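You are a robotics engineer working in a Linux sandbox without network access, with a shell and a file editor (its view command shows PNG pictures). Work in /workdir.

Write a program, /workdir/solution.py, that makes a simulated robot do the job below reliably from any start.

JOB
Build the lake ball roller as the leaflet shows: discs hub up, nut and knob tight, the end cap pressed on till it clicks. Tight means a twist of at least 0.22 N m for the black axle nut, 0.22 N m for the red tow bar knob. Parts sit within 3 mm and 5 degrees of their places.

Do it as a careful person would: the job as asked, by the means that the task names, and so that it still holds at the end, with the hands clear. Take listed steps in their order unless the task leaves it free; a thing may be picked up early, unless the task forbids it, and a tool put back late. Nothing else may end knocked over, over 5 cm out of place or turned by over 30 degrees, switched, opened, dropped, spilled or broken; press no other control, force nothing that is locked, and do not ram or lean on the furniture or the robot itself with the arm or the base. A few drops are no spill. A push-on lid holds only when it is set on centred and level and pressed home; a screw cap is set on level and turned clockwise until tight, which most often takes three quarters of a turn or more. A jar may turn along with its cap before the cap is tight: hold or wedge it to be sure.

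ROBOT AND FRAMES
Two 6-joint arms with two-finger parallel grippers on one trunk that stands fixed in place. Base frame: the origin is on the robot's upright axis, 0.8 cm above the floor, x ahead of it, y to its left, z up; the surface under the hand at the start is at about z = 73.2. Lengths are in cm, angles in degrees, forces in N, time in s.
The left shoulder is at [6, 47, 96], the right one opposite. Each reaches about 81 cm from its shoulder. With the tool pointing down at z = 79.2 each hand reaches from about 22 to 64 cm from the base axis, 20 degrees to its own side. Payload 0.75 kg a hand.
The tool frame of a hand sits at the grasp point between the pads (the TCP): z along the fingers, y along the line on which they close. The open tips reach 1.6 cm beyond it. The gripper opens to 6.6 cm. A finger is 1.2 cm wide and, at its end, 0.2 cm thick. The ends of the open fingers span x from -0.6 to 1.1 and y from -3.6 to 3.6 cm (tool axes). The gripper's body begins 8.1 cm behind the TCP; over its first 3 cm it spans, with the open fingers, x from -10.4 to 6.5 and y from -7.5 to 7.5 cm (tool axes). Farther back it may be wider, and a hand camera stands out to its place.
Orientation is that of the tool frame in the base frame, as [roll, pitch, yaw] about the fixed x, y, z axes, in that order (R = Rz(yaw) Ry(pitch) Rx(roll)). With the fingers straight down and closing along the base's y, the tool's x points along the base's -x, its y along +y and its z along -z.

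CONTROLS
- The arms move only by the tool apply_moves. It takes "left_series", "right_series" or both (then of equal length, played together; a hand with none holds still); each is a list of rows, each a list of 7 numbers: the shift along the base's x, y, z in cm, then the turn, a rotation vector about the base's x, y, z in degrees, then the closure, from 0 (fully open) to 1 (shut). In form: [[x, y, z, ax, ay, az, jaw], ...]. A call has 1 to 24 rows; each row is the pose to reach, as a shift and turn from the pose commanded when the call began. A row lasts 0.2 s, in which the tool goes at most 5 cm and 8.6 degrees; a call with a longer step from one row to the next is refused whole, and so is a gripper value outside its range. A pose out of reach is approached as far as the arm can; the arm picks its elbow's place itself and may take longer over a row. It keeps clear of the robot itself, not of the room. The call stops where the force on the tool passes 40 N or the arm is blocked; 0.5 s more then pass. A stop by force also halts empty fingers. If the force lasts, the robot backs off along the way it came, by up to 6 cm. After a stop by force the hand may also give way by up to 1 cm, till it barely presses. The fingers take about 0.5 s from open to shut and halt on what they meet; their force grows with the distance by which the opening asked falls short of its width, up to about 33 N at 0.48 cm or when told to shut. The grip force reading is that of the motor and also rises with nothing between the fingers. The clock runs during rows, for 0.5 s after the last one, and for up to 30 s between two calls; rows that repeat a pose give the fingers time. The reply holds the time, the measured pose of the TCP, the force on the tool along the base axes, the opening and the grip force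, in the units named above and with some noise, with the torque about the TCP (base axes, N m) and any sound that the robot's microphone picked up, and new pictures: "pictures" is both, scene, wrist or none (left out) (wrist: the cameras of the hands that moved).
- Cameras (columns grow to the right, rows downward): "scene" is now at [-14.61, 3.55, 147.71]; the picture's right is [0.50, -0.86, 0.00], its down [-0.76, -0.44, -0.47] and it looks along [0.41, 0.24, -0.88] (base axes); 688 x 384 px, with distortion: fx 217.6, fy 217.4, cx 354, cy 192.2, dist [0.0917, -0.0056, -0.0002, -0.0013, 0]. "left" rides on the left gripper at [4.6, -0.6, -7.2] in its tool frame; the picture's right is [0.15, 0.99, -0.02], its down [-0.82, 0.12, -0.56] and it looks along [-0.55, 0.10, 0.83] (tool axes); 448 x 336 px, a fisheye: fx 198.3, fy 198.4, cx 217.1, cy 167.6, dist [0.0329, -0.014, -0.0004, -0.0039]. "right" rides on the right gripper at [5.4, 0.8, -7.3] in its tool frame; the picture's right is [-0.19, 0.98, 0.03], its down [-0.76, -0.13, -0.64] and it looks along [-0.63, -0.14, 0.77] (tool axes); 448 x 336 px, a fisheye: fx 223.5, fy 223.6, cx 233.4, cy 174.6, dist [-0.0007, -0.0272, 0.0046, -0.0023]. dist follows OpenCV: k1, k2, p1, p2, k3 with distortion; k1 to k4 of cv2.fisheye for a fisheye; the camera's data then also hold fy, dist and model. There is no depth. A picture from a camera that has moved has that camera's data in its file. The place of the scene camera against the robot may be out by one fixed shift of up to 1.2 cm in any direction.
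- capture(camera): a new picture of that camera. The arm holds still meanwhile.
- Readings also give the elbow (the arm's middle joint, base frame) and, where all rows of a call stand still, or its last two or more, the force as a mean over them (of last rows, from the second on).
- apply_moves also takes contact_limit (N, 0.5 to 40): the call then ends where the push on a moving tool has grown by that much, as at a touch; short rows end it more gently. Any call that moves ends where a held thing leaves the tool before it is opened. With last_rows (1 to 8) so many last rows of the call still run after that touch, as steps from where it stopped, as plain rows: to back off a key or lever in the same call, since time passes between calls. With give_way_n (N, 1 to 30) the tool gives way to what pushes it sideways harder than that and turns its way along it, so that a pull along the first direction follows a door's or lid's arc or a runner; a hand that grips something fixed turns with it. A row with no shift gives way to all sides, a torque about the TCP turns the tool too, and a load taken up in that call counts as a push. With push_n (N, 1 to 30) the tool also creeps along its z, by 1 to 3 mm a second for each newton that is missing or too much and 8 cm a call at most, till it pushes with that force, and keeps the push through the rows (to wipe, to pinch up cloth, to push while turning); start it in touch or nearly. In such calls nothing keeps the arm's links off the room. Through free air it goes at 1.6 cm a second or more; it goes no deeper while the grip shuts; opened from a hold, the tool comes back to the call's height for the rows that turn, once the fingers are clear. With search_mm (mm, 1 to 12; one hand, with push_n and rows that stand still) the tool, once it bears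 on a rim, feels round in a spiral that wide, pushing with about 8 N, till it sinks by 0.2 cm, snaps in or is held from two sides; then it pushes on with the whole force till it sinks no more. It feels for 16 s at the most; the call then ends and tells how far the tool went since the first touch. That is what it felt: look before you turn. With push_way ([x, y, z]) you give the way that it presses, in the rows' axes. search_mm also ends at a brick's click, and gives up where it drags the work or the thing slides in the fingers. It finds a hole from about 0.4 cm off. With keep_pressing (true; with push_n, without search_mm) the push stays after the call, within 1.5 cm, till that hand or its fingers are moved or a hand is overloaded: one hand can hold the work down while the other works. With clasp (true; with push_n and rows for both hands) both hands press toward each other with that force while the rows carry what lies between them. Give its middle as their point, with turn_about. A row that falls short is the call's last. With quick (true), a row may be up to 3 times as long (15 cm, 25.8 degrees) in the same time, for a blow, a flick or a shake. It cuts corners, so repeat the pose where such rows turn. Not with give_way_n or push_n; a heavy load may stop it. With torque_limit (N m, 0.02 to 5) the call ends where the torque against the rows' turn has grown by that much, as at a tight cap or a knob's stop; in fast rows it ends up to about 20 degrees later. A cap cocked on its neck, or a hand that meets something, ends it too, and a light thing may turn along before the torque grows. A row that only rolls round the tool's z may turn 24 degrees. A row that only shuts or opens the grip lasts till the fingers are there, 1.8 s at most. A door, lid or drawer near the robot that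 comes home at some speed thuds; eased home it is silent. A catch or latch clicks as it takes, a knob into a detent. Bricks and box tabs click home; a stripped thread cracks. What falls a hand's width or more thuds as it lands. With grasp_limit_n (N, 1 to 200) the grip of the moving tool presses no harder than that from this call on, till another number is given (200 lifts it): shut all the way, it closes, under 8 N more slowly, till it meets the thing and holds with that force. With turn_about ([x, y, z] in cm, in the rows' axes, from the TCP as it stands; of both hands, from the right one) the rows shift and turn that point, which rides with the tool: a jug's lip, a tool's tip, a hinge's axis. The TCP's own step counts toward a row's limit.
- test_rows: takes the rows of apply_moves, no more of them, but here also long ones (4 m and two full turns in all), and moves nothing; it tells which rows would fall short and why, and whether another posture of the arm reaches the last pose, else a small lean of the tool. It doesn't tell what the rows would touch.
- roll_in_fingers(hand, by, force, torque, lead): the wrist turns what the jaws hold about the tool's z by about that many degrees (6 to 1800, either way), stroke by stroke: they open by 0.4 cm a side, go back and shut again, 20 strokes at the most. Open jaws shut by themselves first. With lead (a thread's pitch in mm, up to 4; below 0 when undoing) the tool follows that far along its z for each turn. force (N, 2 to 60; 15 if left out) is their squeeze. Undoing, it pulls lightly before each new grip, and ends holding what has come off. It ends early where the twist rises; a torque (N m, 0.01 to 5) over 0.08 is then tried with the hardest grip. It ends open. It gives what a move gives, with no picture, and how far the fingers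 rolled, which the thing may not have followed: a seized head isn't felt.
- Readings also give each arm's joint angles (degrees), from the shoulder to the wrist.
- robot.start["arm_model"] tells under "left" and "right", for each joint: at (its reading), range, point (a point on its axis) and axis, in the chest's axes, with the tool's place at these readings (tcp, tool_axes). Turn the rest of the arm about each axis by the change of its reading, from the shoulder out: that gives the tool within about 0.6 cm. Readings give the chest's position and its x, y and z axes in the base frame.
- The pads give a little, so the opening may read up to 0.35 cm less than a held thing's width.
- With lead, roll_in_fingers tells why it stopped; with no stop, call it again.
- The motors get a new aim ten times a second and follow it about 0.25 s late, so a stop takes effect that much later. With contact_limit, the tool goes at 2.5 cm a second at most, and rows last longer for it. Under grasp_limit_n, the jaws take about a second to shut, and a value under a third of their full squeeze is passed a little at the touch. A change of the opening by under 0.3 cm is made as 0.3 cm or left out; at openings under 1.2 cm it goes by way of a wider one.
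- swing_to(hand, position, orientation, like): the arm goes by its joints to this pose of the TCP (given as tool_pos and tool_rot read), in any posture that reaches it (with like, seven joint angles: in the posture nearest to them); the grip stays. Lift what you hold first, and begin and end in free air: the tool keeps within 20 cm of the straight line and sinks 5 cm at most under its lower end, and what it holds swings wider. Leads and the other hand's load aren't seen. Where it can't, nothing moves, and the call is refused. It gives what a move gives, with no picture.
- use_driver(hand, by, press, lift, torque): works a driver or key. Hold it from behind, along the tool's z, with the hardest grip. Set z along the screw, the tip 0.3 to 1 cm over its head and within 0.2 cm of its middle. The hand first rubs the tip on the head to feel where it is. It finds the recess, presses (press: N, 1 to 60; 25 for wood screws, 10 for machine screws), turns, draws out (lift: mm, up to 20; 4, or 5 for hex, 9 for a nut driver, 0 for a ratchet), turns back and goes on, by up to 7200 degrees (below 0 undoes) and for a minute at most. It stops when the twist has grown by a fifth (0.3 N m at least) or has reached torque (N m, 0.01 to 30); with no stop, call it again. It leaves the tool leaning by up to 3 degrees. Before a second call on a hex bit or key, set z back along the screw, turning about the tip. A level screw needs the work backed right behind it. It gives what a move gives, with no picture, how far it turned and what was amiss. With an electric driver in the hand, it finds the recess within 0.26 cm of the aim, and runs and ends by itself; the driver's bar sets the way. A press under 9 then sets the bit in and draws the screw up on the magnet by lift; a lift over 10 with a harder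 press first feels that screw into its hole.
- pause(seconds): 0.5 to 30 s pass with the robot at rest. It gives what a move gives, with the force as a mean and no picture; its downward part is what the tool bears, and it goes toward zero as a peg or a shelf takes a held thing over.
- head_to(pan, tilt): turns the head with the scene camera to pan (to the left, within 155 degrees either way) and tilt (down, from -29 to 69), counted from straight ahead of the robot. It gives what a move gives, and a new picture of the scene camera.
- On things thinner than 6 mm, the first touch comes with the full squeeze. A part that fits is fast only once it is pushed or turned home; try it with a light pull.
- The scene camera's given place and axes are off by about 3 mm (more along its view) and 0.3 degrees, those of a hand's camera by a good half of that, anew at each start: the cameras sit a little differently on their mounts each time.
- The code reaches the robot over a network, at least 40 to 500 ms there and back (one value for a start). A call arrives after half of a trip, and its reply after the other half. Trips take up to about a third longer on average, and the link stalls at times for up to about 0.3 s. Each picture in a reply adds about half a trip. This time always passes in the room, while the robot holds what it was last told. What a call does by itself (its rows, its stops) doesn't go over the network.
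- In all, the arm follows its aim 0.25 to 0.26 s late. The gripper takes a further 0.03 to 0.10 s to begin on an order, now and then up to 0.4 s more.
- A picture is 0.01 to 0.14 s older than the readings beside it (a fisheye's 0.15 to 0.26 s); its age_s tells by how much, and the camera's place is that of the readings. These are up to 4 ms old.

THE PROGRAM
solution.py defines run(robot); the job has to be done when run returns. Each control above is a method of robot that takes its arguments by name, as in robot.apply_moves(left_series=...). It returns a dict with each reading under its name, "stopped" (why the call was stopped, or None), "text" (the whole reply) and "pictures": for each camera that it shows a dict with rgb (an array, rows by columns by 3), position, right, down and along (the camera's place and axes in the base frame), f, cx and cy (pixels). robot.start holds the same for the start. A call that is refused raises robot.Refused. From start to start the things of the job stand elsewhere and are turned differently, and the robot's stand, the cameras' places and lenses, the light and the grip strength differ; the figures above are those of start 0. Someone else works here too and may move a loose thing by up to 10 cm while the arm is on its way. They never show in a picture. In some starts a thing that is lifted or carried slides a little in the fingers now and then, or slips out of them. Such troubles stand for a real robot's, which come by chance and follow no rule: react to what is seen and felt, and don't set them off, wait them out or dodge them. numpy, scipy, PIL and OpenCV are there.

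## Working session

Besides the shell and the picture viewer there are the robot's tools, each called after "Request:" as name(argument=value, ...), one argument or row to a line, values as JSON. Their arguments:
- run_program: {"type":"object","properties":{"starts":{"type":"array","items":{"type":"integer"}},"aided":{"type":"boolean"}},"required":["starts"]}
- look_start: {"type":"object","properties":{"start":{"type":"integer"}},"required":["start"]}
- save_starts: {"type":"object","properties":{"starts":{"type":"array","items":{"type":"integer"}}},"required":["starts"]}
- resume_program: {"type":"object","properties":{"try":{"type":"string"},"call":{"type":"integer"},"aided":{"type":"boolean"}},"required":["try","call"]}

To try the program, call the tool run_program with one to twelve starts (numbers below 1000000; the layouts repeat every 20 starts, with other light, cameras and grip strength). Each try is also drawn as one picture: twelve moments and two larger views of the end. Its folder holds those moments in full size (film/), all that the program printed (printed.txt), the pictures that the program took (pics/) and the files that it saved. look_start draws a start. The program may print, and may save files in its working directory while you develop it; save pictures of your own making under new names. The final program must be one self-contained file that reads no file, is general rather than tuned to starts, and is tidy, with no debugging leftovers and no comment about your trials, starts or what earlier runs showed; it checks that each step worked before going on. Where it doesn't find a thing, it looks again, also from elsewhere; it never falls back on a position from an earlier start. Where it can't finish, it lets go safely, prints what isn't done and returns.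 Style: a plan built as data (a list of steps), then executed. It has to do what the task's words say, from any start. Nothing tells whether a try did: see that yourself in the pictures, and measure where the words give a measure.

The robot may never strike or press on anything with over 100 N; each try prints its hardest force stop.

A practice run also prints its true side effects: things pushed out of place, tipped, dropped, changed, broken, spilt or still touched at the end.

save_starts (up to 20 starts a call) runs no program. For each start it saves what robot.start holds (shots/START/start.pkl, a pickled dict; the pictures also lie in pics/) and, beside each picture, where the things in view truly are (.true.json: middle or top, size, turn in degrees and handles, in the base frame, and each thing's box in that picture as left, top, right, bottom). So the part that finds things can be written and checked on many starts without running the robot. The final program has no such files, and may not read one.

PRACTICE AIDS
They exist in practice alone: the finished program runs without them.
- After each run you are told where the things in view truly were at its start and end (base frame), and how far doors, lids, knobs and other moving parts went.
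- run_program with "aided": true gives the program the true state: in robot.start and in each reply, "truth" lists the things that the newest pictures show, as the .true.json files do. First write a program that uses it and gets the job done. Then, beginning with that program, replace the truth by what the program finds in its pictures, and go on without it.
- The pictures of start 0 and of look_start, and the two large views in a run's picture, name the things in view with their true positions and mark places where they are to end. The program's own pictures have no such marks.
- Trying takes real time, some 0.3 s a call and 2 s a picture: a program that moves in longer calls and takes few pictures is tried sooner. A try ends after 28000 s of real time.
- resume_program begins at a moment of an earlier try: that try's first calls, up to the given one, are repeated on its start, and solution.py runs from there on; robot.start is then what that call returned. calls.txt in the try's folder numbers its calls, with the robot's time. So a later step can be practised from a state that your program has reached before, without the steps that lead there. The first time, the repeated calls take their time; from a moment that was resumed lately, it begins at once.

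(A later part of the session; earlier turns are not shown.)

```bash
cd /workdir && cat src/e_hand.py src/g_plan.py logwrap.py
```

```text
# ---------------------------------------------------------------------------------------------
# Moving a hand
# ---------------------------------------------------------------------------------------------

class Trouble(Exception):
    """A step did not work."""


class Hand:
    """Drives one arm. Its joints trail their command by friction, which is learnt and made up for."""

    OPEN = 6.6
    TRAIL = np.array([0.16, 0.8, 0.5, 0.18, 0.25, 0.22])
    DROOP = np.array([0.0, 0.3, 0.4, 0.0, 0.0, 0.0])
    DROOP_PER_NM = np.array([0.0, 0.1, 0.0, 0.0, 0.0, 0.0])

    def __init__(self, robot, name):
        self.robot, self.name = robot, name
        self.arm = Arm(name, np.add(robot.start['chest position'], robot.start['arm_model'][name]['point'][1]))
        self.aim, self.jaw, self.load, self.heard = None, 0.0, None, ''
        self.way_out = None     # pose to go straight back to from a tight place
        self.read(robot.start)
        self.way = np.ones(6)
        self.learnt = {1: np.zeros(6), -1: np.zeros(6)}
        self.regain()

    def read(self, reply):
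        self.reply = reply
        self.heard += str(reply.get('heard') or '')
        axes = Rotation.from_euler('xyz', reply[self.name + '_tool_rot'], degrees=True).as_matrix()
        self.q = self.arm.read_joints(pose_of(reply[self.name + '_tool_pos'], axes))
        self.width = reply[self.name + '_width']

    @property
    def pose(self):
        return self.arm.true_pose(self.q)

    @property
    def azimuth(self):
        return heading(self.pose[:, 1]) + 90

    @property
    def twist(self):
        """Torque against a clockwise turn about the vertical: the mean of two ways to read it."""
        moment, along = np.array(self.reply[self.name + '_moment']), self.pose[:3, 2]
        return (moment[2] + moment @ along / along[2]) / 2

    @property
    def clicked(self):
        return 'click' in self.heard or 'snap' in self.heard

    @property
    def lag(self):
        return wrap(self.q - self.arm.read_joints(self.aim))

    def usual_lag(self, q, way):
        learnt = np.where(way > 0, self.learnt[1], self.learnt[-1])
        return self.DROOP + self.DROOP_PER_NM * self.arm.levers(q)[1] - way * self.TRAIL + learnt

    def send(self, aims, picture=False, **options):
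        """Plays commanded poses, one a row. Returns why it stopped early, or None."""
        poses = [self.aim]
        for aim in aims:
            last = poses[-1]
            shift, turn = aim[:3, 3] - last[:3, 3], rot_vector(aim[:3, :3] @ last[:3, :3].T)
            parts = 1 + int(max(np.linalg.norm(shift) / 4.9, np.linalg.norm(turn) / 8.4))
            poses += [pose_of(last[:3, 3] + shift * t, rot(turn * t) @ last[:3, :3]) for t in np.arange(1, parts + 1) / parts]
        poses = poses[1:]
        while poses:
            count = 1
            while count < min(24, len(poses)) and np.linalg.norm(rot_vector(poses[count][:3, :3] @ self.aim[:3, :3].T)) < 150:
                count += 1
            batch, poses = poses[:count], poses[count:]
            rows = [[*(p[:3, 3] - self.aim[:3, 3]), *rot_vector(p[:3, :3] @ self.aim[:3, :3].T), self.jaw] for p in batch]
            extra = {'pictures': 'wrist'} if picture and not poses else {}
            self.read(self.robot.apply_moves(**{self.name + '_series': np.array(rows).tolist()}, **options, **extra))
            self.aim = batch[-1]
            stopped = self.reply['stopped'] or next((line for line in self.reply if 'out of reach' in line), None)
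            if stopped:
                note('STOP', stopped)
                self.regain()
            if self.load and self.width < self.load.kind.span - 0.9:
                kind, self.load = self.load.kind, None
                raise Trouble(f'the {kind.name} slipped out of the fingers')
            if stopped:
                return stopped
        return None

    def regain(self):
        """Commands the pose that the tool has, after a call that left the command unknown."""
        q = self.q
        self.aim = self.arm.read_pose(q)
        turn = Rotation.from_matrix(self.aim[:3, :3]).as_euler('xyz', degrees=True)
        self.read(self.robot.swing_to(hand=self.name, position=self.aim[:3, 3].tolist(), orientation=turn.tolist(),
                                      like=np.insert(q, 2, 0).tolist()))

    def follow(self, postures, keep=False, learn=True, hold=1, **options):
        """Goes through joint readings, one a row. With keep, joints that go on as before keep their present lag."""
        way, mark, last = self.way.copy(), self.q.copy(), self.q
        kept, actual = np.full(6, keep), self.lag - self.usual_lag(self.q, self.way)
        run, aims = np.zeros(6), []
        for q in postures:
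            turned = (q - mark) * way < -0.12
            way[turned] *= -1
            mark = np.where(turned | ((q - mark) * way > 0), q, mark)
            run = np.where(turned, 0, run) + (q - last) * way
            kept &= ~turned
            aims.append(self.arm.read_pose(q - self.usual_lag(q, way) - kept * actual))
            last = q
        stopped = self.send(aims + aims[-1:] * hold, **options)
        self.way = way
        if learn and not stopped:
            surprise = np.clip(self.lag - self.usual_lag(self.q, way), -0.8, 0.8) * (run > 1.0)
            for sign, learnt in self.learnt.items():
                learnt += 0.4 * surprise * (way == sign)
        return stopped

    def travel(self, goal, space, **options):
        """Goes to a posture by a way that keeps clear, slower where there is little room."""
        corners = space.route(self.q, goal)
        if corners is None:
            raise Trouble(f'the {self.name} arm finds no clear way')
        postures = [self.q]
        for a, b in zip(corners, corners[1:]):
            length = effort(a, b) + 1e-6
            marks = paces(length, lambda s: np.clip(1.6 * space.clearance(a + (b - a) * s / length), 1.0, 4.5), b is corners[-1])
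            postures += [a + (b - a) * s / length for s in marks]
        stopped = self.follow(postures[1:], **options)
        if stopped:
            back = postures[np.argmin([effort(q, self.q) for q in postures])::-1]
            self.follow(back[:7], learn=False)
            raise Trouble(f'the {self.name} arm was stopped on its way: {stopped}')

    def posture(self, pose):
        q = self.arm.joints(pose, -8)
        if q is None:
            raise Trouble(f'the {self.name} arm cannot reach')
        return q

    def line(self, start, end, pace):
        """Joint readings along the straight way between two true poses."""
        shift, turn = end[:3, 3] - start[:3, 3], rot_vector(end[:3, :3] @ start[:3, :3].T)
        length = max(np.linalg.norm(shift), 0.3 * np.linalg.norm(turn), 1e-6)
        return [self.posture(pose_of(start[:3, 3] + shift * share, rot(turn * share) @ start[:3, :3]))
                for share in paces(length, lambda s: pace, True) / length]

    def slide(self, end, pace=2.0, start=None, **options):
        return self.follow(self.line(self.pose if start is None else start, end, pace), keep=True, **options)

    def sink(self, end, pace, **options):
        """Goes down to a pose along the vertical through it, and stops at a hard touch."""
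        start = shifted(end, (self.pose[2, 3] - end[2, 3]) * UP)
        return self.slide(end, pace, start, learn=False, contact_limit=20, **options)

    def miss(self, pose, point):
        return carry(self.pose, point) - carry(pose, point)

    def settle(self, pose, point, tolerance, rise=1.5):
        """Brings a point of the tool to its place by a run-up from above, repeated until it is near enough."""
        goal, higher = self.posture(pose), self.posture(shifted(pose, 0.5 * UP))
        way = np.where(abs(goal - higher) > 0.03, np.sign(goal - higher), self.way)
        run_up = np.clip(goal - higher, -1, 1) * 2 * rise + way * [0.45, 0.3, 0.3, 0.7, 0.7, 0.7]
        back = self.arm.read_pose(goal - run_up - self.usual_lag(goal, -way))
        lag, offset = self.usual_lag(goal, way), np.zeros(3)
        forth = [self.arm.read_pose(goal - run_up * share - lag) for share in (0.7, 0.45, 0.25, 0.12, 0.04, 0, 0)]
        for attempt in range(4):
            stopped = self.send([shifted(aim, offset) for aim in [back, back] + forth])
            if stopped:
                raise Trouble(f'the {self.name} arm was stopped: {stopped}')
            self.way = way.copy()
            miss = self.miss(pose, point)
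            note('settle', attempt, miss, self.q - goal)
            if np.hypot(*miss[:2]) < tolerance and abs(miss[2]) < 0.1 + tolerance:
                break
            offset -= miss * (0.9 if attempt == 0 else 0.6)

    def grip(self, width, hold=3, **options):
        self.jaw = float(np.clip(1 - width / self.OPEN, 0, 1))
        return self.send([self.aim] * hold, **options)

    def release(self, width):
        self.load = None
        self.grip(width)

    def withdraw(self, **options):
        way_out, self.way_out = self.way_out, None
        if way_out is not None:
            self.slide(way_out, **options)

    def view(self):
        """The picture of the last reply, or a new one."""
        if self.name not in (self.reply.get('pictures') or {}):
            self.send([self.aim], picture=True)
        return View(self.reply['pictures'][self.name], self.arm, self.q)


def paces(length, limit, gentle_end):
    """Marks along a way, with steps no longer than limit(mark), easing in and out."""
    marks, at = [], 0.0
    while at < length:
        at += min(limit(at), 0.8 + 1.2 * at, (0.08 if gentle_end else 1.5) + 0.5 * (length - at))
        marks.append(min(at, length))
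    return np.array(marks)


# ---------------------------------------------------------------------------------------------
# The leaflet's steps
# ---------------------------------------------------------------------------------------------

@dataclass(frozen=True)
class Step:
    action: Callable
    kind: Kind = None
    rod: str = None

    def __str__(self):
        name = self.action.__name__.replace('_', ' ')
        return f'{name} {self.kind.name} ({self.rod})' if self.kind else name


AXLE_STACK = (BUSH, ORANGE, SPACER, GREEN, SPACER, GREEN, SPACER, GREEN, SPACER, ORANGE, BUSH)
TOW_BAR_STACK = (SLEEVE, BOBBIN, SLEEVE)
PLAN = [
    Step(Job.survey),
    Step(Job.make_room),
    *[Step(Job.thread, kind, 'axle') for kind in AXLE_STACK],
    *[Step(Job.thread, kind, 'tow bar') for kind in TOW_BAR_STACK],
    Step(Job.bridge, BAR, 'axle'),
    Step(Job.screw_on, KNOB, 'tow bar'),
    Step(Job.screw_on, NUT, 'axle'),
    Step(Job.press_on, CAP, 'axle'),
    Step(Job.stand_clear),
]


def run(robot):
    Job(robot).carry_out(PLAN)

# ---- DEV ONLY ----
import pickle as _pk, traceback as _tb
LOG = []
class _Spy:
    def __init__(s, robot):
        s._r = robot; s.start = robot.start; s.Refused = robot.Refused; s.tag = ''
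        LOG.append(dict(name='start', k={}, r=robot.start, tag=''))
    def __getattr__(s, name):
        f = getattr(s._r, name)
        def g(**k):
            r = f(**k); LOG.append(dict(name=name, k=k, r=r, tag=s.tag)); return r
        return g
NOTES = []
def note(*a):
    NOTES.append((len(LOG) - 1, ' '.join(np.array2string(x, precision=2, suppress_small=True) if isinstance(x, np.ndarray) else ('%.2f' % x if isinstance(x, float) else str(x)) for x in a)))
_run = run
def run(robot):
    try: _run(_Spy(robot))
    except Exception: note(_tb.format_exc()); print(_tb.format_exc()[-700:])
    finally:
        [_pk.dump(LOG[i:i + 120], open('log%02d.pkl' % (i // 120), 'wb')) for i in range(0, len(LOG), 120)]; open('notes.txt', 'w').write('\n'.join('%d %s' % n for n in NOTES) + '\n')
def _flat(job):
    M = job.map; ix = {t: i for i, t in enumerate(M.things)}
    views = [dict({k: v for k, v in w.__dict__.items() if k not in ('rgb','image','colours','wood','dark','tone','last','arm','sightings')}, arm=w.arm and w.arm.name, sightings=[[ix[t], *r] for t, *r in w.sightings]) for w in M.views]
    return dict(views=views, things=[dict(t.__dict__, kind=t.kind.name) for t in M.things], map={k: v for k, v in M.__dict__.items() if k not in ('arms','views','things')},
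        hands={h.name: dict({k: v for k, v in h.__dict__.items() if k not in ('robot','arm','reply')}, error=h.arm.error, load=h.load and dict(h.load.__dict__, kind=h.load.kind.name)) for h in (job.left, job.right)},
        rods={n: dict(r.__dict__, stack=[(k.name, l) for k, l in r.stack]) for n, r in job.rods.items()},
        job={k: v for k, v in job.__dict__.items() if k not in ('robot','left','right','map','rods','placed')})
def checkpoint(job, tag):
    job.robot.tag = tag; note('=====', tag); _pk.dump(_flat(job), open('state_%03d.pkl' % (len(LOG) - 1), 'wb'))
def restore(robot, d):
    K = {k.name: k for k in KINDS}; g = Hand.regain; Hand.regain = lambda s: None; job = Job(robot); Hand.regain = g; M = job.map
    for h in (job.left, job.right):
        x = dict(d['hands'][h.name]); h.arm.error = x.pop('error'); h.__dict__.update(x); h.load = x.get('load') and Load(**dict(x['load'], kind=K[x['load']['kind']]))
    M.__dict__.update(d['map']); M.things = [Thing(**dict(t, kind=K[t['kind']])) for t in d['things']]; job.__dict__.update(d['job'])
    for x in d['views']:
        w = View.__new__(View); w.__dict__.update(x, arm=x['arm'] and getattr(job, x['arm']).arm, sightings=[[M.things[i], *r] for i, *r in x['sightings']]); M.views.append(w)
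    for n, r in d['rods'].items(): r.pop('level', 0); job.rods[n].__dict__.update(r, stack=[(K[k], l) for k, l in r['stack']])
    return job
def tr(hand, name):
    t = [t for t in hand.reply.get('truth', []) if name in t['name']]
    return t and (t[0]['centre'], t[0]['yaw'], t[0]['tilt'], {k: v for k, v in t[0].items() if k not in ('name', 'centre', 'yaw', 'tilt', 'size', 'foot_top_z')} or '')
def extra(hand): return [l for l in hand.reply['text'].split('\n') if not l.startswith(('left_', 'right_', 'chest', 'head', 'time', 'left joints'))]
def ft(hand): return np.r_[hand.reply['left_force'], hand.reply['left_moment']]
```

```bash
cd /workdir && cat src/f_bench.py
```

```text
# ---------------------------------------------------------------------------------------------
# The bench: looking round, picking up and putting down
# ---------------------------------------------------------------------------------------------

SHOULDER = 22.5                 # height at which the rods narrow to their threaded tips
BAR_TOP = SHOULDER + BAR.height
CAP_DEPTH = 0.85                # how far the tip goes into the cap
THREAD, PITCH = 0.75, 0.125     # way of a nut from the start of its thread to its seat, and in one turn
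LEAN = 35                       # at this lean the hand's camera looks down along a held part
DETOUR = 130                    # cost of a grasp that only serves to put the part elsewhere
LEANS = {35: 0, 40: 25, 28: 35, 43.5: 50, 20: 80, 10: 140, 0: 145, -15: 155, -30: 165, -40: 175, -50: 190, -58: 240}
PARKED = {'left': pose_of([18, 62, 112], leaning(220, 0)), 'right': pose_of([20, -52, 112], leaning(180, 0))}
OUTLOOKS = {                    # x, y, azimuth and lean of the survey's pictures
    'right': [(42, -26, 180, 0), (36, -8, 100, 25), (42, -30, 0, 30), (38, -18, -50, 20)],
    'left': [(42, 58, 180, 0), (42, 14, 180, 0), (34, 2, -100, 20), (42, 28, -55, 30), (44, 50, -30, 30),
             (40, 64, 60, 30), (42, 36, 30, 30), (38, 14, 0, 25)],
}
ROBOT = [post((-10, 0), 0, 83.8, 0, 56.4, 140), post((-10, 0), 0, 92, 0, 48, 130)]


@dataclass(eq=False)
class Rod:
    name: str
    along: float                # its place on the frame
    top: float
    stack: list = field(default_factory=list)       # its parts, each with the height of its foot
    offset: np.ndarray = field(default_factory=lambda: np.zeros(3))
    sighted: bool = False
    flats: float = 0.0          # azimuth at which the fingers take its nut
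    pad: np.ndarray = None      # point of the tool that is then on its axis
    turns: float = 0.0

    @property
    def level(self):
        """Height of the stack's top."""
        return self.stack[-1][1] + self.stack[-1][0].height if self.stack else 0.8


@dataclass
class Load:
    """A part in the fingers."""
    kind: Kind
    pose: np.ndarray            # in the tool's frame
    width: float                # of the fingers on it

    @classmethod
    def usual(cls, kind):
        return cls(kind, np.linalg.inv(grasp_pose(kind, np.zeros(3), 0, LEAN)), kind.span)

    @classmethod
    def between_pads(cls, kind, pose, width):
        """The pads set a part's axis square to the line on which they close."""
        return cls(kind, turned(pose, np.cross(pose[:3, 2], pose[:3, 2] * [1, 0, 1]) / DEG, carry(pose, kind.height * UP)), width)

    @property
    def foot(self):
        return self.pose[:3, 3]

    @property
    def lean(self):
        """The tool's lean at which the part is upright."""
        return np.arctan2(self.pose[0, 2], -self.pose[2, 2]) / DEG

    @property
    def points(self):
        body = self.kind.body
        outline = lattice((-7.6, 7.6), (-2, 2), (0, 0.8)) if self.kind is BAR else body[::1 + len(body) // 40]
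        return carry(self.pose, outline)

    def tool_at(self, foot, azimuth):
        axes = leaning(azimuth, self.lean)
        return pose_of(foot - axes @ self.foot, axes)


@dataclass
class Grasp:
    cost: float = np.inf
    hand: Hand = None
    thing: Thing = None
    azimuth: float = 0.0
    lean: float = 0.0
    room: float = 0.0

    def __lt__(self, other):
        return self.cost < other.cost

    @property
    def skew(self):
        """Angle between the fingers and the flat sides of the part."""
        period = self.thing.kind.period
        return wrap(self.azimuth - self.thing.yaw, period) if period else 0.0

    @property
    def final(self):
        """Whether the part can be fitted as it is then held."""
        return self.hand.name == 'left' and self.lean >= 20 and abs(self.skew) < 1


def grasp_pose(kind, foot, azimuth, lean):
    """Tool pose at which the part's axis runs through the lowest corner of the pads."""
    axes, side = leaning(azimuth, lean), np.sign(lean)
    forward = side * np.interp(abs(lean), [0, 25], [-0.55, 0.15])
    height = max(kind.grip, min(kind.height - 0.7, 1.8)) if lean < -52 else kind.grip
    return pose_of(foot + height * UP + forward * rot_z(azimuth)[:, 0] - axes @ [0.45 - 0.55 * side, 0, 1.6], axes)


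def opening(kind, room=1.0):
    return min(Hand.OPEN, kind.span + 1.2 + min(room, 1.0) + (kind is BAR))


def strain(q):
    """A cost for postures near the joints' ends, a stretched elbow or a straight wrist."""
    return float(np.sum(np.maximum(0, [20, 12, 28, 20, 24, 15] - np.minimum(q - Arm.LOW, Arm.HIGH - q)) * [1, 1, 2, 1, 2, 1]))


def cramp(room):
    """A cost for having little room."""
    return 60 / min(room, 3) ** 2 if room > 0.15 else np.inf


def blocks(kind, place, foot, yaw):
    if kind is BAR:
        return [post(place, 0, foot + kind.height, yaw, 15.2, 4)]
    if kind in (ORANGE, GREEN):
        return [post(place, kind.radius, foot + 0.4), post(place, kind.span / 2, foot + kind.height)]
    return [post(place, kind.radius, foot + kind.height)]


class Bench:
    def __init__(self, robot):
        self.robot = robot
        self.left, self.right = Hand(robot, 'left'), Hand(robot, 'right')
        self.map = Map([self.left.arm, self.right.arm])
        self.rods = {'axle': Rod('axle', 2.88, 26.6), 'tow bar': Rod('tow bar', 2.88 - ROD_SPAN, 24.8)}
        self.frame, self.walls, self.stands, self.ground = None, [], [], None

    def on_rod(self, rod, height):
        return carry(self.frame, [rod.along, 0, 0]) * (1 - UP) + (self.map.table + height) * UP + rod.offset

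    def seat(self, rod, kind, height):
        """Pose of a part on a rod; the side bar goes on both."""
        axle, tow = (self.on_rod(each, height) for each in self.rods.values())
        if kind is BAR:
            return pose_of((axle + tow) / 2, rot_z(heading(axle - tow)))
        return pose_of(self.on_rod(rod, height), rot_z(rod.flats))

    def wanted(self, kind):
        """How many parts of a kind are neither fitted nor in a hand."""
        used = [part for rod in self.rods.values() for part, _ in rod.stack]
        used += [hand.load.kind for hand in (self.left, self.right) if hand.load]
        return max(kind.count - used.count(kind), 0)

    def loose(self, *kinds):
        return [thing for kind in kinds or PARTS for thing in self.map.present(kind)[:self.wanted(kind)]]

    def work_posts(self, skip=None):
        """The frame and what is on it. Of the rod to be skipped, only the wide and the low parts."""
        table, yaw = self.map.table, heading(self.frame[:, 0])
        posts = [post(self.frame[:, 3], 0, table + 1.6, yaw, 27, 3)]
        for rod in self.rods.values():
            if rod is not skip:
                posts.append(post(self.on_rod(rod, 0), 0.75, table + rod.top + 0.3))
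            for kind, level in rod.stack:
                if rod is not skip or level < rod.level - 3 or kind.radius > 5:
                    posts += blocks(kind, self.seat(rod, kind, 0)[:, 3], table + level, yaw)
        return posts

    def roller_posts(self):
        """The room that the finished roller takes."""
        axle, tow = (self.on_rod(rod, 0) for rod in self.rods.values())
        table = self.map.table
        return [post(axle, ORANGE.radius, table + 20), post((axle + tow) / 2, 0, table + 25, heading(axle - tow), 15.2, 4)]

    def posts(self, skip=None):
        if self.frame is None:
            return ROBOT + [post((60, 20), 0, self.map.table + 28, 0, 44, 110)]
        posts, loose = ROBOT + self.walls + self.work_posts(skip), self.loose()
        for thing in self.map.things:
            if thing.there and thing is not skip and (thing in loose or thing.credit > 0.8 and thing.kind is not CLAMP):
                posts += blocks(thing.kind, thing.place, self.map.table + thing.rest, thing.yaw)
        return posts

    def go(self, hand, pose, **options):
        goal, load = hand.posture(pose), hand.load
        width, points = (load.width, load.points) if load else (hand.OPEN, ())
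        hand.travel(goal, Space(hand.arm, self.posts() + self.stands, self.map.table, width, points), **options)

    def park(self, hand):
        if np.linalg.norm(hand.pose[:3, 3] - PARKED[hand.name][:3, 3]) > 4:
            self.go(hand, PARKED[hand.name])

    def take_in(self, view):
        self.map.add(view, [] if self.frame is None else self.work_posts()[1:])
        return view

    def look(self, hand, pose):
        self.go(hand, pose, hold=2, picture=True)
        return self.take_in(hand.view())

    def view(self, hand):
        view = hand.view()
        view.sort_colours(self.map.table)
        return view

    def look_round(self, enough=lambda: False):
        """Pictures from the head and from both hands, all over the table or until there are enough."""
        for hand in (self.left, self.right):
            hand.jaw = 0
            self.park(hand)
        scene = self.take_in(View(self.robot.head_to(pan=18, tilt=52)['pictures']['scene']))
        for hand in (self.right, self.left):
            for x, y, azimuth, lean in OUTLOOKS[hand.name]:
                if not enough():
                    self.look(hand, pose_of([x, y, 110], leaning(azimuth, lean)))
            self.park(self.right)
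        return scene

    def survey(self):
        """Finds the frame, the parts and what else is in the way. The table reaches at least as far as the parts."""
        scene = self.look_round()
        if self.map.frame() is None:
            raise Trouble('the frame is not found')
        self.frame = self.map.frame()
        self.walls, self.stands = self.find_walls(scene), self.guess_stands()
        sure = [thing for thing in self.loose(*KINDS) if thing.credit > 1]
        feet = [ring(1.5 if t.kind is BAR else t.kind.radius, 0)[:, :2] + t.place for t in sure]
        self.ground = cv2.convexHull(np.vstack(feet).astype('f4'))

    def find_walls(self, scene):
        """The leaflet and the walls: wide, light areas that hide the table's wood behind the frame and the parts."""
        xs, ys = np.arange(self.frame[0, 3] + 9, 110), self.frame[1, 3] + np.arange(-16, 104)
        spots = np.stack(np.meshgrid(xs, ys, [self.map.table]), -1)[:, :, 0]
        hidden = scene.sample(~scene.wood & ~scene.colours['black'][-1], scene.project(spots)) > 0.5
        for thing in self.loose():
            hidden &= np.linalg.norm(spots[..., :2] - thing.place, axis=2) > thing.kind.radius + 1
        hidden = cv2.morphologyEx(hidden.astype('u1'), cv2.MORPH_CLOSE, np.ones((3, 3)))
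        hidden = cv2.morphologyEx(hidden, cv2.MORPH_OPEN, np.ones((15, 15)))
        bands = []
        for y, front in [(y, xs[row.argmax()]) for y, row in zip(ys, hidden) if row.any()]:
            if not bands or y - bands[-1][-1][1] > 1.5 or abs(front - bands[-1][0][0]) > 3:
                bands.append([])
            bands[-1].append((front, y))
        return [post((min(band)[0] + 20, np.mean(band, 0)[1]), 1.5, self.map.table + 29, 0, 38, len(band)) for band in bands]

    def guess_stands(self):
        """Where the wooden stands under the side bar and the sleeves may be."""
        sleeves, table = [t.place for t in self.loose(SLEEVE)], self.map.table
        posts = [post(t.place, 2, table + BAR.rest, t.yaw, 7, 6) for t in self.loose(BAR)]
        if sleeves:
            posts.append(post(np.mean(sleeves, 0), 2, table + 3.2, heading(self.frame[:, 0]), 9, 4))
        return posts

    def grasps(self, hand, thing, posts, leans=LEANS):
        """Ways for a hand to take a thing, the best first."""
        kind, foot = thing.kind, self.map.pose(thing)[:3, 3]
        space = Space(hand.arm, posts, self.map.table, opening(kind, 0.3))
        stands = [[*p[:-1], 1e3] for p in self.stands if not thing.rest]
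        options = [Grasp()]
        for lean in leans:
            least = LEANS.get(lean, 0) if hand is self.left else DETOUR + 0.4 * LEANS.get(lean, 0)
            for azimuth in thing.yaw + np.arange(0, 360, 6) if least + 20 < min(options).cost else ():
                grasp, tool = Grasp(least, hand, thing, azimuth, lean), grasp_pose(kind, foot, azimuth, lean)
                low = hand.arm.joints(tool) if abs(grasp.skew) < 25 else None
                high = None if low is None else hand.arm.joints(shifted(tool, 6 * UP))
                if high is None:
                    continue
                if abs(grasp.skew) > 1:
                    grasp.cost = max(least, DETOUR) + 20 + 2 * abs(grasp.skew)
                if stands:
                    grasp.cost += 25 * max(0, 1 - distances(carry(tool, space.points[:24]), stands).min())
                grasp.cost += max(strain(low), strain(high)) + 0.2 * effort(high, hand.q)
                grasp.cost += 150 * sum(abs(wrap(azimuth - tried)) < 25 for tried in thing.missed)
                if grasp.cost < min(options).cost + 30:
                    grasp.room = min(space.clearance(q, True) for q in (low, (low + high) / 2, high))
                    grasp.cost += cramp(grasp.room)
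                    options.append(grasp)
        return sorted(options)

    def best_grasp(self, thing, posts):
        best = self.grasps(self.left, thing, posts)[0]
        return best if best.cost < DETOUR else min(best, self.grasps(self.right, thing, posts)[0])

    def pick(self, grasp):
        """Takes a thing from the table, if it is still to be had there."""
        hand, thing, kind = grasp.hand, grasp.thing, grasp.thing.kind
        skew, width = grasp.skew, opening(kind, grasp.room)
        note('pick', hand.name, kind.name, thing.place, np.array([grasp.cost, grasp.azimuth, grasp.lean, grasp.room, skew]))
        hand.jaw = 1 - width / hand.OPEN
        planned = self.map.pose(thing)
        view = self.look(hand, shifted(grasp_pose(kind, planned[:3, 3], grasp.azimuth, grasp.lean), 6 * UP))
        seen = view.inspect(kind, self.map.pose(thing), 1.3) if thing.there else None
        if seen is None:
            thing.there = False
            return
        twist = wrap(heading(seen[:, 0]) + skew - grasp.azimuth, kind.period) if kind.period else 0
        if abs(twist) > 10 or gap(seen[:, 3], planned[:, 3]) > 0.8:
            self.map.move(thing, seen)
            return
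        foot = np.r_[seen[:2, 3], self.map.table + thing.rest]
        tool = grasp_pose(kind, foot, grasp.azimuth + twist, grasp.lean)
        hand.way_out = shifted(tool, 6 * UP)
        thing.missed.append(grasp.azimuth)
        hand.slide(tool)
        miss = hand.miss(tool, FINGER_TIP)
        note('down', miss)
        if np.linalg.norm(miss) < 0.8:
            if np.hypot(*miss[:2]) > 0.25 or abs(miss[2]) > 0.2:
                hand.settle(tool, FINGER_TIP, 0.15)
            hand.grip(0, picture=grasp.lean >= 0)
            note('grip', hand.width)
        taken = pose_of(foot, seen[:3, :3])
        if grasp.lean >= 0:
            taken = self.view(hand).inspect(kind, taken, 0.9)
        if taken is None or not -0.6 < hand.width - kind.span < 0.3 + 0.05 * abs(skew):
            hand.grip(width)
            hand.withdraw(hold=2, picture=True)
            thing.there = self.take_in(hand.view()).inspect(kind, seen, 0.9) is not None
            return
        thing.there = False
        hand.load = Load.between_pads(kind, np.linalg.inv(hand.pose) @ taken, hand.width)
        hand.withdraw()

    def regard(self, hand):
        """Measures anew how the part sits in the fingers. Returns how far it has moved; without end if it is not recognised."""
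        view, load, kind = self.view(hand), hand.load, hand.load.kind
        pose = view.seek_face(kind.face, hand.pose @ load.pose, 0.6, rises=np.arange(0, kind.grip - kind.height, -0.4))
        pose, support = view.fit_face(kind.face, pose, 0.5, 3 * bool(kind.period))
        pose = np.linalg.inv(hand.pose) @ pose
        note('regard', (np.linalg.inv(load.pose) @ pose)[:3, 3], support, hand.width - load.width)
        if support < 0.5:
            return np.inf
        shift, top = (pose - load.pose)[:3, 3], carry(pose, kind.height * UP)
        ahead, lever = shift @ np.cross([0, 1, 0], pose[:3, 2]), (top - FINGER_TIP) @ pose[:3, 2] - 0.6
        pivoted = kind is SLEEVE and lever > 2 and abs(ahead) > 0.06
        load.pose = turned(pose, [0, np.arctan(ahead / lever) / DEG * pivoted, 0], top)
        return np.linalg.norm(shift)

    def free_spot(self, hand):
        """How to set the load down on a clear place from which the left hand can always take it."""
        load, options = hand.load, [Grasp()]
        posts, later = self.posts(), self.posts() + self.roller_posts()
        spots = np.array([[x, y, self.map.table] for x in np.arange(24, 66, 1.5) for y in np.arange(-22, 80, 1.5)
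                          if cv2.pointPolygonTest(self.ground, (x, y), True) > min(load.kind.radius, 2.5) + 0.5])
        room = distances(spots, [[*p[:-1], 1e3] for p in later + self.stands]).min(1) - load.kind.radius
        reach = np.array([np.hypot(*(spots - each.arm.shoulder)[:, :2].T) for each in (self.left, hand)])
        shelter = np.minimum(distances(spots, self.roller_posts() + ROBOT).min(1), 12)
        rank = np.maximum(reach.max(0), 58) - np.minimum(reach.min(0), 30) - 3 * np.minimum(room, 5) - shelter
        rank[room < 1.2] = np.inf
        while len(options) < 25 and np.isfinite(rank.min()) and min(options).cost > 60 + DETOUR * (hand is self.right):
            spot = spots[rank.argmin()]
            rank[np.linalg.norm(spots - spot, axis=1) < 2.5] = np.inf
            grasp = self.grasps(hand, Thing(load.kind, spot[:2], heading(spot - self.left.arm.shoulder) + 30, 0), posts, [load.lean])[0]
            if grasp.cost < np.inf:
                grasp.thing.yaw = heading((load.tool_at(spot, grasp.azimuth) @ load.pose)[:, 0])
                again = self.grasps(self.left, grasp.thing, later, list(LEANS)[:4])[0]
                grasp.cost += again.cost if again.cost < np.inf and again.final else np.inf
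            options.append(grasp)
        if min(options).cost == np.inf:
            raise Trouble(f'there is no room for the {load.kind.name}')
        return min(options)

    def put_down(self, hand):
        load, grasp = hand.load, self.free_spot(hand)
        spot = self.map.pose(grasp.thing)[:3, 3]
        self.go(hand, load.tool_at(spot + 5 * UP, grasp.azimuth), picture=load.lean > 0)
        if load.lean > 0:
            self.regard(hand)
        hand.way_out = load.tool_at(spot + 6 * UP, grasp.azimuth)
        hand.slide(load.tool_at(spot - 0.1 * UP, grasp.azimuth), 1.5, learn=False)
        placed = hand.pose @ load.pose
        note('put', spot, placed[:3, 3], np.array([grasp.cost, grasp.azimuth, grasp.room]))
        hand.release(opening(load.kind, grasp.room))
        self.map.move(grasp.thing, placed)
        hand.withdraw()

    def choose(self, things):
        """The best grasp of one of these things or, where there is none, of the neighbour that may be in the way."""
        best = min(self.best_grasp(thing, self.posts(thing)) for thing in things)
        if best.cost > 600:
            fixed = ROBOT + self.walls + self.work_posts()
            free = min(self.best_grasp(thing, fixed) for thing in things)
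            if free.cost > best.cost - 200 or free.cost == np.inf:
                return best
            tool = grasp_pose(free.thing.kind, self.map.pose(free.thing)[:3, 3], free.azimuth, free.lean)
            points = carry(tool, hand_points(opening(free.thing.kind)))
            neighbour = min((t for t in self.loose() if t is not free.thing), default=free.thing,
                            key=lambda t: distances(points, blocks(t.kind, t.place, self.map.table + t.rest, t.yaw)).min())
            return min(best, self.best_grasp(neighbour, self.posts(neighbour)))
        return best

    def shift(self, grasp):
        """Moves a thing to a better place."""
        if grasp.hand is self.right:
            self.park(self.left)
        self.pick(grasp)
        if grasp.hand.load:
            self.put_down(grasp.hand)
        self.park(self.right)

    def make_room(self):
        """Moves parts away from where the growing roller would bar the way to them."""
        fixed = ROBOT + self.walls + self.work_posts()

        def hemmed(thing):
            later = self.best_grasp(thing, fixed + self.roller_posts()).cost
            return later > DETOUR and later > self.best_grasp(thing, fixed).cost + 60

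        known = {}
        for _ in range(12):
            known.update({thing: hemmed(thing) for thing in self.loose() if thing not in known})
            things = [thing for thing in self.loose() if known[thing]]
            grasp = self.choose(things) if things else Grasp()
            if grasp.cost == np.inf:
                return
            self.shift(grasp)

    def fetch(self, kind):
        """Gets a part of this kind into the left hand."""
        for _ in range(8):
            if not self.loose(kind):
                self.look_round(lambda: self.loose(kind))
            if not self.loose(kind):
                raise Trouble(f'no {kind.name} is found')
            grasp = self.choose(self.loose(kind))
            if grasp.cost == np.inf:
                for thing in self.loose(kind):
                    thing.there = False
                raise Trouble(f'the {kind.name} is out of reach')
            if grasp.final and grasp.thing.kind is kind:
                self.pick(grasp)
            else:
                self.shift(grasp)
            if self.left.load:
                return self.left.load
        raise Trouble(f'the {kind.name} cannot be picked up')
```

```bash
cd /workdir && cat src/f_job.py
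```

```text
# ---------------------------------------------------------------------------------------------
# Fitting the parts
# ---------------------------------------------------------------------------------------------

SEARCH = np.vstack([np.zeros((2, 3)), ring(1.2, 0, 6)[[0, 2, 4, 1, 3, 5]], ring(2.3, 0, 9)])


class Job(Bench):
    TRIES = 4

    def __init__(self, robot):
        super().__init__(robot)
        self.placed = None      # the rod on which the part of the present step already is
        self.done = 0

    def approach(self, load, rod, depths):
        """The azimuth at which the load goes down a rod with the most ease, and down to which of these heights."""
        hand, options = self.left, []
        space = Space(hand.arm, self.posts(rod), self.map.table, opening(load.kind))
        seat = self.seat(rod, load.kind, 0)
        for azimuth in heading(seat[:, 0]) + np.arange(0, 360, 180 if load.kind is BAR else 10):
            cost = 0.2 * abs(wrap(azimuth - heading(seat[:3, 3] - hand.arm.shoulder) - 30))
            worst = 0
            for height in (rod.top + 5, rod.top + 1, *depths):
                q = hand.arm.joints(load.tool_at(seat[:3, 3] + height * UP, azimuth), 3)
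                if q is None:
                    break
                worst = max(worst, strain(q) + cramp(max(space.clearance(q), 0.2)))
                if height < rod.top:
                    options.append((cost + worst + 12 * height, azimuth, height))
        if not options:
            raise Trouble(f'the {rod.name} is out of reach')
        note('approach', np.array(min(options)) - [12 * depths[-1], 0, 0])
        return min(options)[1:]

    def sight_tip(self, view, rod, reach):
        """Corrects the place of a rod by a picture of its tip, or of the nut on it."""
        guess = self.on_rod(rod, rod.top)
        if rod.stack and rod.stack[-1][0] in (NUT, KNOB):
            nut = view.inspect(rod.stack[-1][0], self.seat(rod, *rod.stack[-1]), reach)
            seen = None if nut is None else nut[:3, 3]
        else:
            seen = view.seek_tip(guess, reach)
        if seen is not None:
            rod.offset = rod.offset + (seen - guess) * (1 - UP)
            rod.sighted = True

    def bring(self, kind, rod, depths):
        """Fetches a part and holds it just over a rod's tip. Returns the azimuth and the height to go down to."""
        hand, rods = self.left, self.rods.values() if kind is BAR else [rod]

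        def over(rise):
            return self.seat(rod, kind, rod.top + rise)[:3, 3]

        if not rod.sighted or rod.level > SHOULDER - 1:
            usual, hand.jaw = Load.usual(kind), 0
            self.go(hand, usual.tool_at(over(1.2 - kind.grip), self.approach(usual, rod, depths)[0]), hold=2, picture=True)
            view = self.view(hand)
            for each in rods:
                self.sight_tip(view, each, 0.7)
        load = self.fetch(kind)
        azimuth, lowest = self.approach(load, rod, depths)
        self.go(hand, load.tool_at(over(2.5 + 0.3 * kind.grip), azimuth), picture=True)
        if self.regard(hand) > 0.8:
            raise Trouble(f'the {kind.name} has shifted in the fingers')
        if kind is BAR:
            held = load.tool_at(over(0), azimuth) @ load.pose
            azimuth += wrap(heading(self.seat(rod, kind, 0)[:, 0]) - heading(held[:, 0]), 180)
        hand.slide(load.tool_at(over(0.5), azimuth), 0.8)
        hand.way_out = load.tool_at(over(2.5), azimuth)
        return azimuth, lowest

    def holding_at(self, rod, height, azimuth, aside=0):
        load = self.left.load
        return load.tool_at(self.seat(rod, load.kind, height)[:3, 3] + aside, azimuth)

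    def work_past(self, rod, azimuth, ledge, play):
        """Brings the load past a ledge on which it may catch, feeling round for the way."""
        hand, load = self.left, self.left.load
        for attempt, aside in enumerate(SEARCH * play):
            above, below = (self.holding_at(rod, ledge + rise, azimuth, aside) for rise in (0.35, -0.6))
            if attempt or np.hypot(*hand.miss(above, load.foot)[:2]) > 0.5 * play:
                hand.settle(above, load.foot, 0.45 * play, 1.5 if ledge == rod.top else 0.7)
            hand.sink(below, 0.4)
            miss = hand.miss(below, load.foot)
            note('past', ledge, attempt, miss, np.array(hand.reply['left_force']))
            if miss[2] < 0.32:
                return
            hand.slide(above, 0.5, learn=False, picture=True)
            self.regard(hand)
        raise Trouble(f'the {load.kind.name} does not go on')

    def lower(self, pose, pace):
        hand = self.left
        hand.sink(pose, pace)
        if hand.miss(pose, hand.load.foot)[2] > 0.7:
            hand.sink(pose, pace)
        note('lower', hand.miss(pose, hand.load.foot), ft(hand))
        if hand.miss(pose, hand.load.foot)[2] > 0.9:
            raise Trouble(f'the {hand.load.kind.name} jams')

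    def enter(self, rod, level):
        rod.stack.append((self.left.load.kind, level))
        self.placed = rod

    def strike_off(self):
        if self.placed:
            self.placed.stack.pop()
        self.placed = None

    def let_go(self, rod):
        """Leaves the load on the rod and takes the hand up and off."""
        hand, kind = self.left, self.left.load.kind
        hand.way_out = shifted(hand.way_out, -(0.5 + kind.grip) * UP)
        hand.release(opening(kind))
        hand.withdraw(hold=2, picture=True)
        if kind not in (BAR, CAP):
            self.sight_tip(self.view(hand), rod, 0.4)

    def check(self, rod):
        """Looks from the side whether the topmost part sits where it belongs; if it lies on the table, it is fitted anew."""
        hand, (kind, level) = self.left, rod.stack[-1]
        seat, tip = self.seat(rod, kind, level), self.on_rod(rod, 31.5)
        for azimuth in heading(tip - hand.arm.shoulder) + np.array([30, 75, -30]):
            poses = [pose_of(tip - 9.5 * rot_z(azimuth)[:, 0], leaning(azimuth, lean)) for lean in (25, 35, 10)]
            for pose in [pose for pose in poses if hand.arm.joints(pose) is not None][:1]:
                hand.jaw = 0
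                self.go(hand, pose, hold=2, picture=True)
                view = self.view(hand)
                if view.inspect(kind, seat, 0.6) is not None if kind is BAR else view.shows(kind, seat):
                    return
        self.look_round()
        if sum(thing.credit > 1.5 for thing in self.map.present(kind)) > self.wanted(kind):
            self.strike_off()
        raise Trouble(f'the {kind.name} is not seen in its place')

    def thread(self, kind, rod):
        """Guides a part over a rod's tip and shoulder, as far down as the hand can go, and lets it slide home."""
        hand = self.left
        if not self.placed:
            depths = np.maximum(rod.top - kind.grip - np.array([4.5, 5.5, 6.5, 7.5]), rod.level)
            azimuth, lowest = self.bring(kind, rod, np.minimum(depths, max(SHOULDER - 1.5, rod.level)))
            self.work_past(rod, azimuth, rod.top, 0.3)
            self.enter(rod, rod.level)
            hand.sink(self.holding_at(rod, SHOULDER + 0.5, azimuth), 0.6, picture=True)
            self.regard(hand)
            if SHOULDER + 0.5 + kind.height < rod.top:
                self.sight_tip(self.view(hand), rod, 0.3)
            self.work_past(rod, azimuth, SHOULDER, 0.14)
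            self.lower(self.holding_at(rod, lowest, azimuth), 1.0)
            self.let_go(rod)
        self.check(rod)

    def bridge(self, kind, rod):
        """Lays the side bar over the taller rod, then sways it about that one until it is over the other too."""
        hand, other = self.left, min(each.top for each in self.rods.values())
        if not self.placed:
            azimuth, _ = self.bring(kind, rod, [SHOULDER])
            self.work_past(rod, azimuth, rod.top, 0.13)
            self.enter(rod, SHOULDER)
            self.lower(self.holding_at(rod, other + 0.3, azimuth), 0.4)
            sways = [turned(self.holding_at(rod, other + 0.3 - share, azimuth), 1.2 * np.sin(6 * np.pi * share) * UP, self.on_rod(rod, 0))
                     for share in np.linspace(0, 1, 37)]
            hand.follow([hand.posture(pose) for pose in sways], keep=True, learn=False, contact_limit=20)
            note('swayed', hand.miss(sways[-1], hand.load.foot), ft(hand), tr(hand, 'side'))
            self.lower(self.holding_at(rod, SHOULDER - 0.1, azimuth), 0.6)
            self.let_go(rod)
        self.check(rod)

    def screw_on(self, kind, rod):
        """Sets a nut or knob level on its thread and turns it tight."""
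        hand, start = self.left, BAR_TOP + THREAD
        if not self.placed:
            azimuth, _ = self.bring(kind, rod, [start])
            self.work_past(rod, azimuth, rod.top, 0.1)
            self.lower(self.holding_at(rod, start - 0.3, azimuth), 0.4)
            rod.flats, rod.pad, rod.turns = hand.azimuth, np.array([0.3, hand.load.foot[1], 1.0]), 0.0
            self.enter(rod, start)
            self.let_go(rod)
        self.check(rod)
        self.tighten(rod)
        self.check(rod)

    def stroke(self, rod, pose_at):
        """The easiest way to turn a nut, as the lean and the azimuths from which and to which the hand turns."""
        arm, options = self.left.arm, []
        space = Space(arm, self.posts(rod), self.map.table, 4.8)
        for lean in (-8, -15, -22, -29, -36, -43):
            costs = []
            for azimuth in rod.flats + np.arange(0, 360, 20):
                postures = [arm.joints(shifted(pose_at(azimuth, lean), rise * UP)) for rise in (0, 4)]
                if any(q is None for q in postures) or abs(postures[0][5]) > 150:
                    costs.append(np.inf)
                else:
                    q = postures[0]
                    costs.append(strain(q) + 2 * max(0, 72 - q[2]) + 10 / np.clip(space.clearance(q), 0.01, 1))
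            options += [(np.roll(costs, -first)[:1 + sweep // 20].max() - lean + 6000 / sweep, lean, 20 * first + sweep, 20 * first)
                        for first in range(0, 18, 3) for sweep in (60, 120, 180)]
        cost, lean, start, end = min(options)
        note('stroke', np.array(min(options)))
        if np.isinf(cost):
            raise Trouble(f'the hand cannot turn at the {rod.name}')
        return lean, rod.flats + start, rod.flats + end

    def tighten(self, rod):
        """Turns a nut or knob down, stroke by stroke, until it has resisted well beyond the twist asked for."""
        hand, kind, firm = self.left, rod.stack[-1][0], 0

        def pose_at(azimuth, lean):
            return pose_of(self.on_rod(rod, rod.stack[-1][1] + 1.5), leaning(azimuth, lean)) @ pose_of(-rod.pad)

        def turn(a, b, step, **options):
            azimuths = np.linspace(a, b, 2 + int(abs(a - b) / step))[1:]
            return hand.follow([hand.posture(pose_at(azimuth, lean)) for azimuth in azimuths], **options)

        lean, start, end = self.stroke(rod, pose_at)
        hand.jaw = 1 - 4.8 / hand.OPEN
        self.go(hand, shifted(pose_at(start, lean), 4 * UP))
        hand.way_out = hand.pose
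        hand.slide(pose_at(start, lean), 1.0)
        while firm < 4:
            hand.grip(0)
            if abs(hand.width - kind.span) > 0.6 or rod.turns > 3 * THREAD / PITCH:
                raise Trouble(f'the {kind.name} does not get tight')
            azimuth, wary = start, firm > 0
            while firm < 4 and azimuth > end + 2:
                target = max(azimuth - 5, end) if wary else end
                stopped = turn(azimuth, target, 6, learn=False, hold=2, **({} if wary else {'torque_limit': 0.3}))
                azimuth = target + wrap(hand.azimuth - target) if stopped and not wary else target
                if not stopped:
                    firm = (firm + 1 + (hand.twist > 0.55)) * (hand.twist > 0.3)
                wary = bool(stopped) or firm > 0
                note('turn', rod.turns, hand.width, azimuth - start, hand.twist, firm, ft(hand), hand.miss(pose_at(azimuth, lean), rod.pad))
            rod.turns += (start - azimuth) / 360
            rod.stack[-1] = kind, BAR_TOP + max(THREAD - PITCH * rod.turns, 0) * (firm < 4)
            rod.flats, hand.way_out = hand.azimuth, shifted(pose_at(azimuth, lean), 4 * UP)
            hand.grip(4.8)
            if firm < 4:
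                turn(azimuth, start, 8)
                hand.way_out = shifted(pose_at(start, lean), 4 * UP)
        hand.withdraw()
        if rod.turns * PITCH < THREAD - 0.3:
            raise Trouble(f'the {kind.name} has seized before it is down')

    def press_on(self, kind, rod):
        """Presses a cap onto a rod's tip until it is heard to take."""
        hand = self.left
        if not self.placed:
            azimuth, _ = self.bring(kind, rod, [rod.top - CAP_DEPTH])
            hand.heard = ''
            self.work_past(rod, azimuth, rod.top, 0.1)
            for depth in np.arange(1.0, 2.7, 0.2):
                pose = self.holding_at(rod, rod.top - depth, azimuth)
                stopped = hand.slide(pose, 0.4, shifted(pose, 0.2 * UP), learn=False)
                note('press', depth, hand.miss(pose, hand.load.foot), ft(hand), hand.heard)
                if stopped or hand.clicked:
                    break
            if not hand.clicked:
                raise Trouble(f'the {kind.name} does not click')
            self.enter(rod, rod.top - CAP_DEPTH)
            self.let_go(rod)
        self.check(rod)

    def free_hands(self):
        """Takes both hands out of where they are and puts down what they hold."""
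        for hand in (self.left, self.right):
            if hand.jaw == 1 and not hand.load:
                hand.grip(hand.width + 1.8)
            hand.withdraw()
            if hand.load:
                self.strike_off()
                self.put_down(hand)
        self.park(self.right)

    def stand_clear(self):
        self.park(self.left)

    def attempt(self, step):
        """Tries a step several times. Returns what stood in its way at last, or None."""
        arguments = (step.kind, self.rods[step.rod]) if step.kind else ()
        self.placed = obstacle = None
        for _ in range(self.TRIES):
            try:
                if obstacle:
                    self.free_hands()
                step.action(self, *arguments)
                return None
            except (Trouble, self.robot.Refused) as trouble:
                obstacle = str(trouble)
                note('TROUBLE', obstacle)
                print(f'{step}: {obstacle}')
                for rod in self.rods.values():
                    rod.sighted = False
        return obstacle

    def carry_out(self, plan):
        for index, step in enumerate(plan):
            if index < self.done: continue  # DEV
            self.done = index; checkpoint(self, str(step))  # DEV
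            obstacle = self.attempt(step)
            if obstacle:
                self.attempt(Step(Job.free_hands))
                self.attempt(Step(Job.stand_clear))
                print(f'Stopped because {obstacle}. Not done:', '; '.join(map(str, plan[index:-1][:2])))
                return
        checkpoint(self, 'end')  # DEV
        print('The roller is built.')
```

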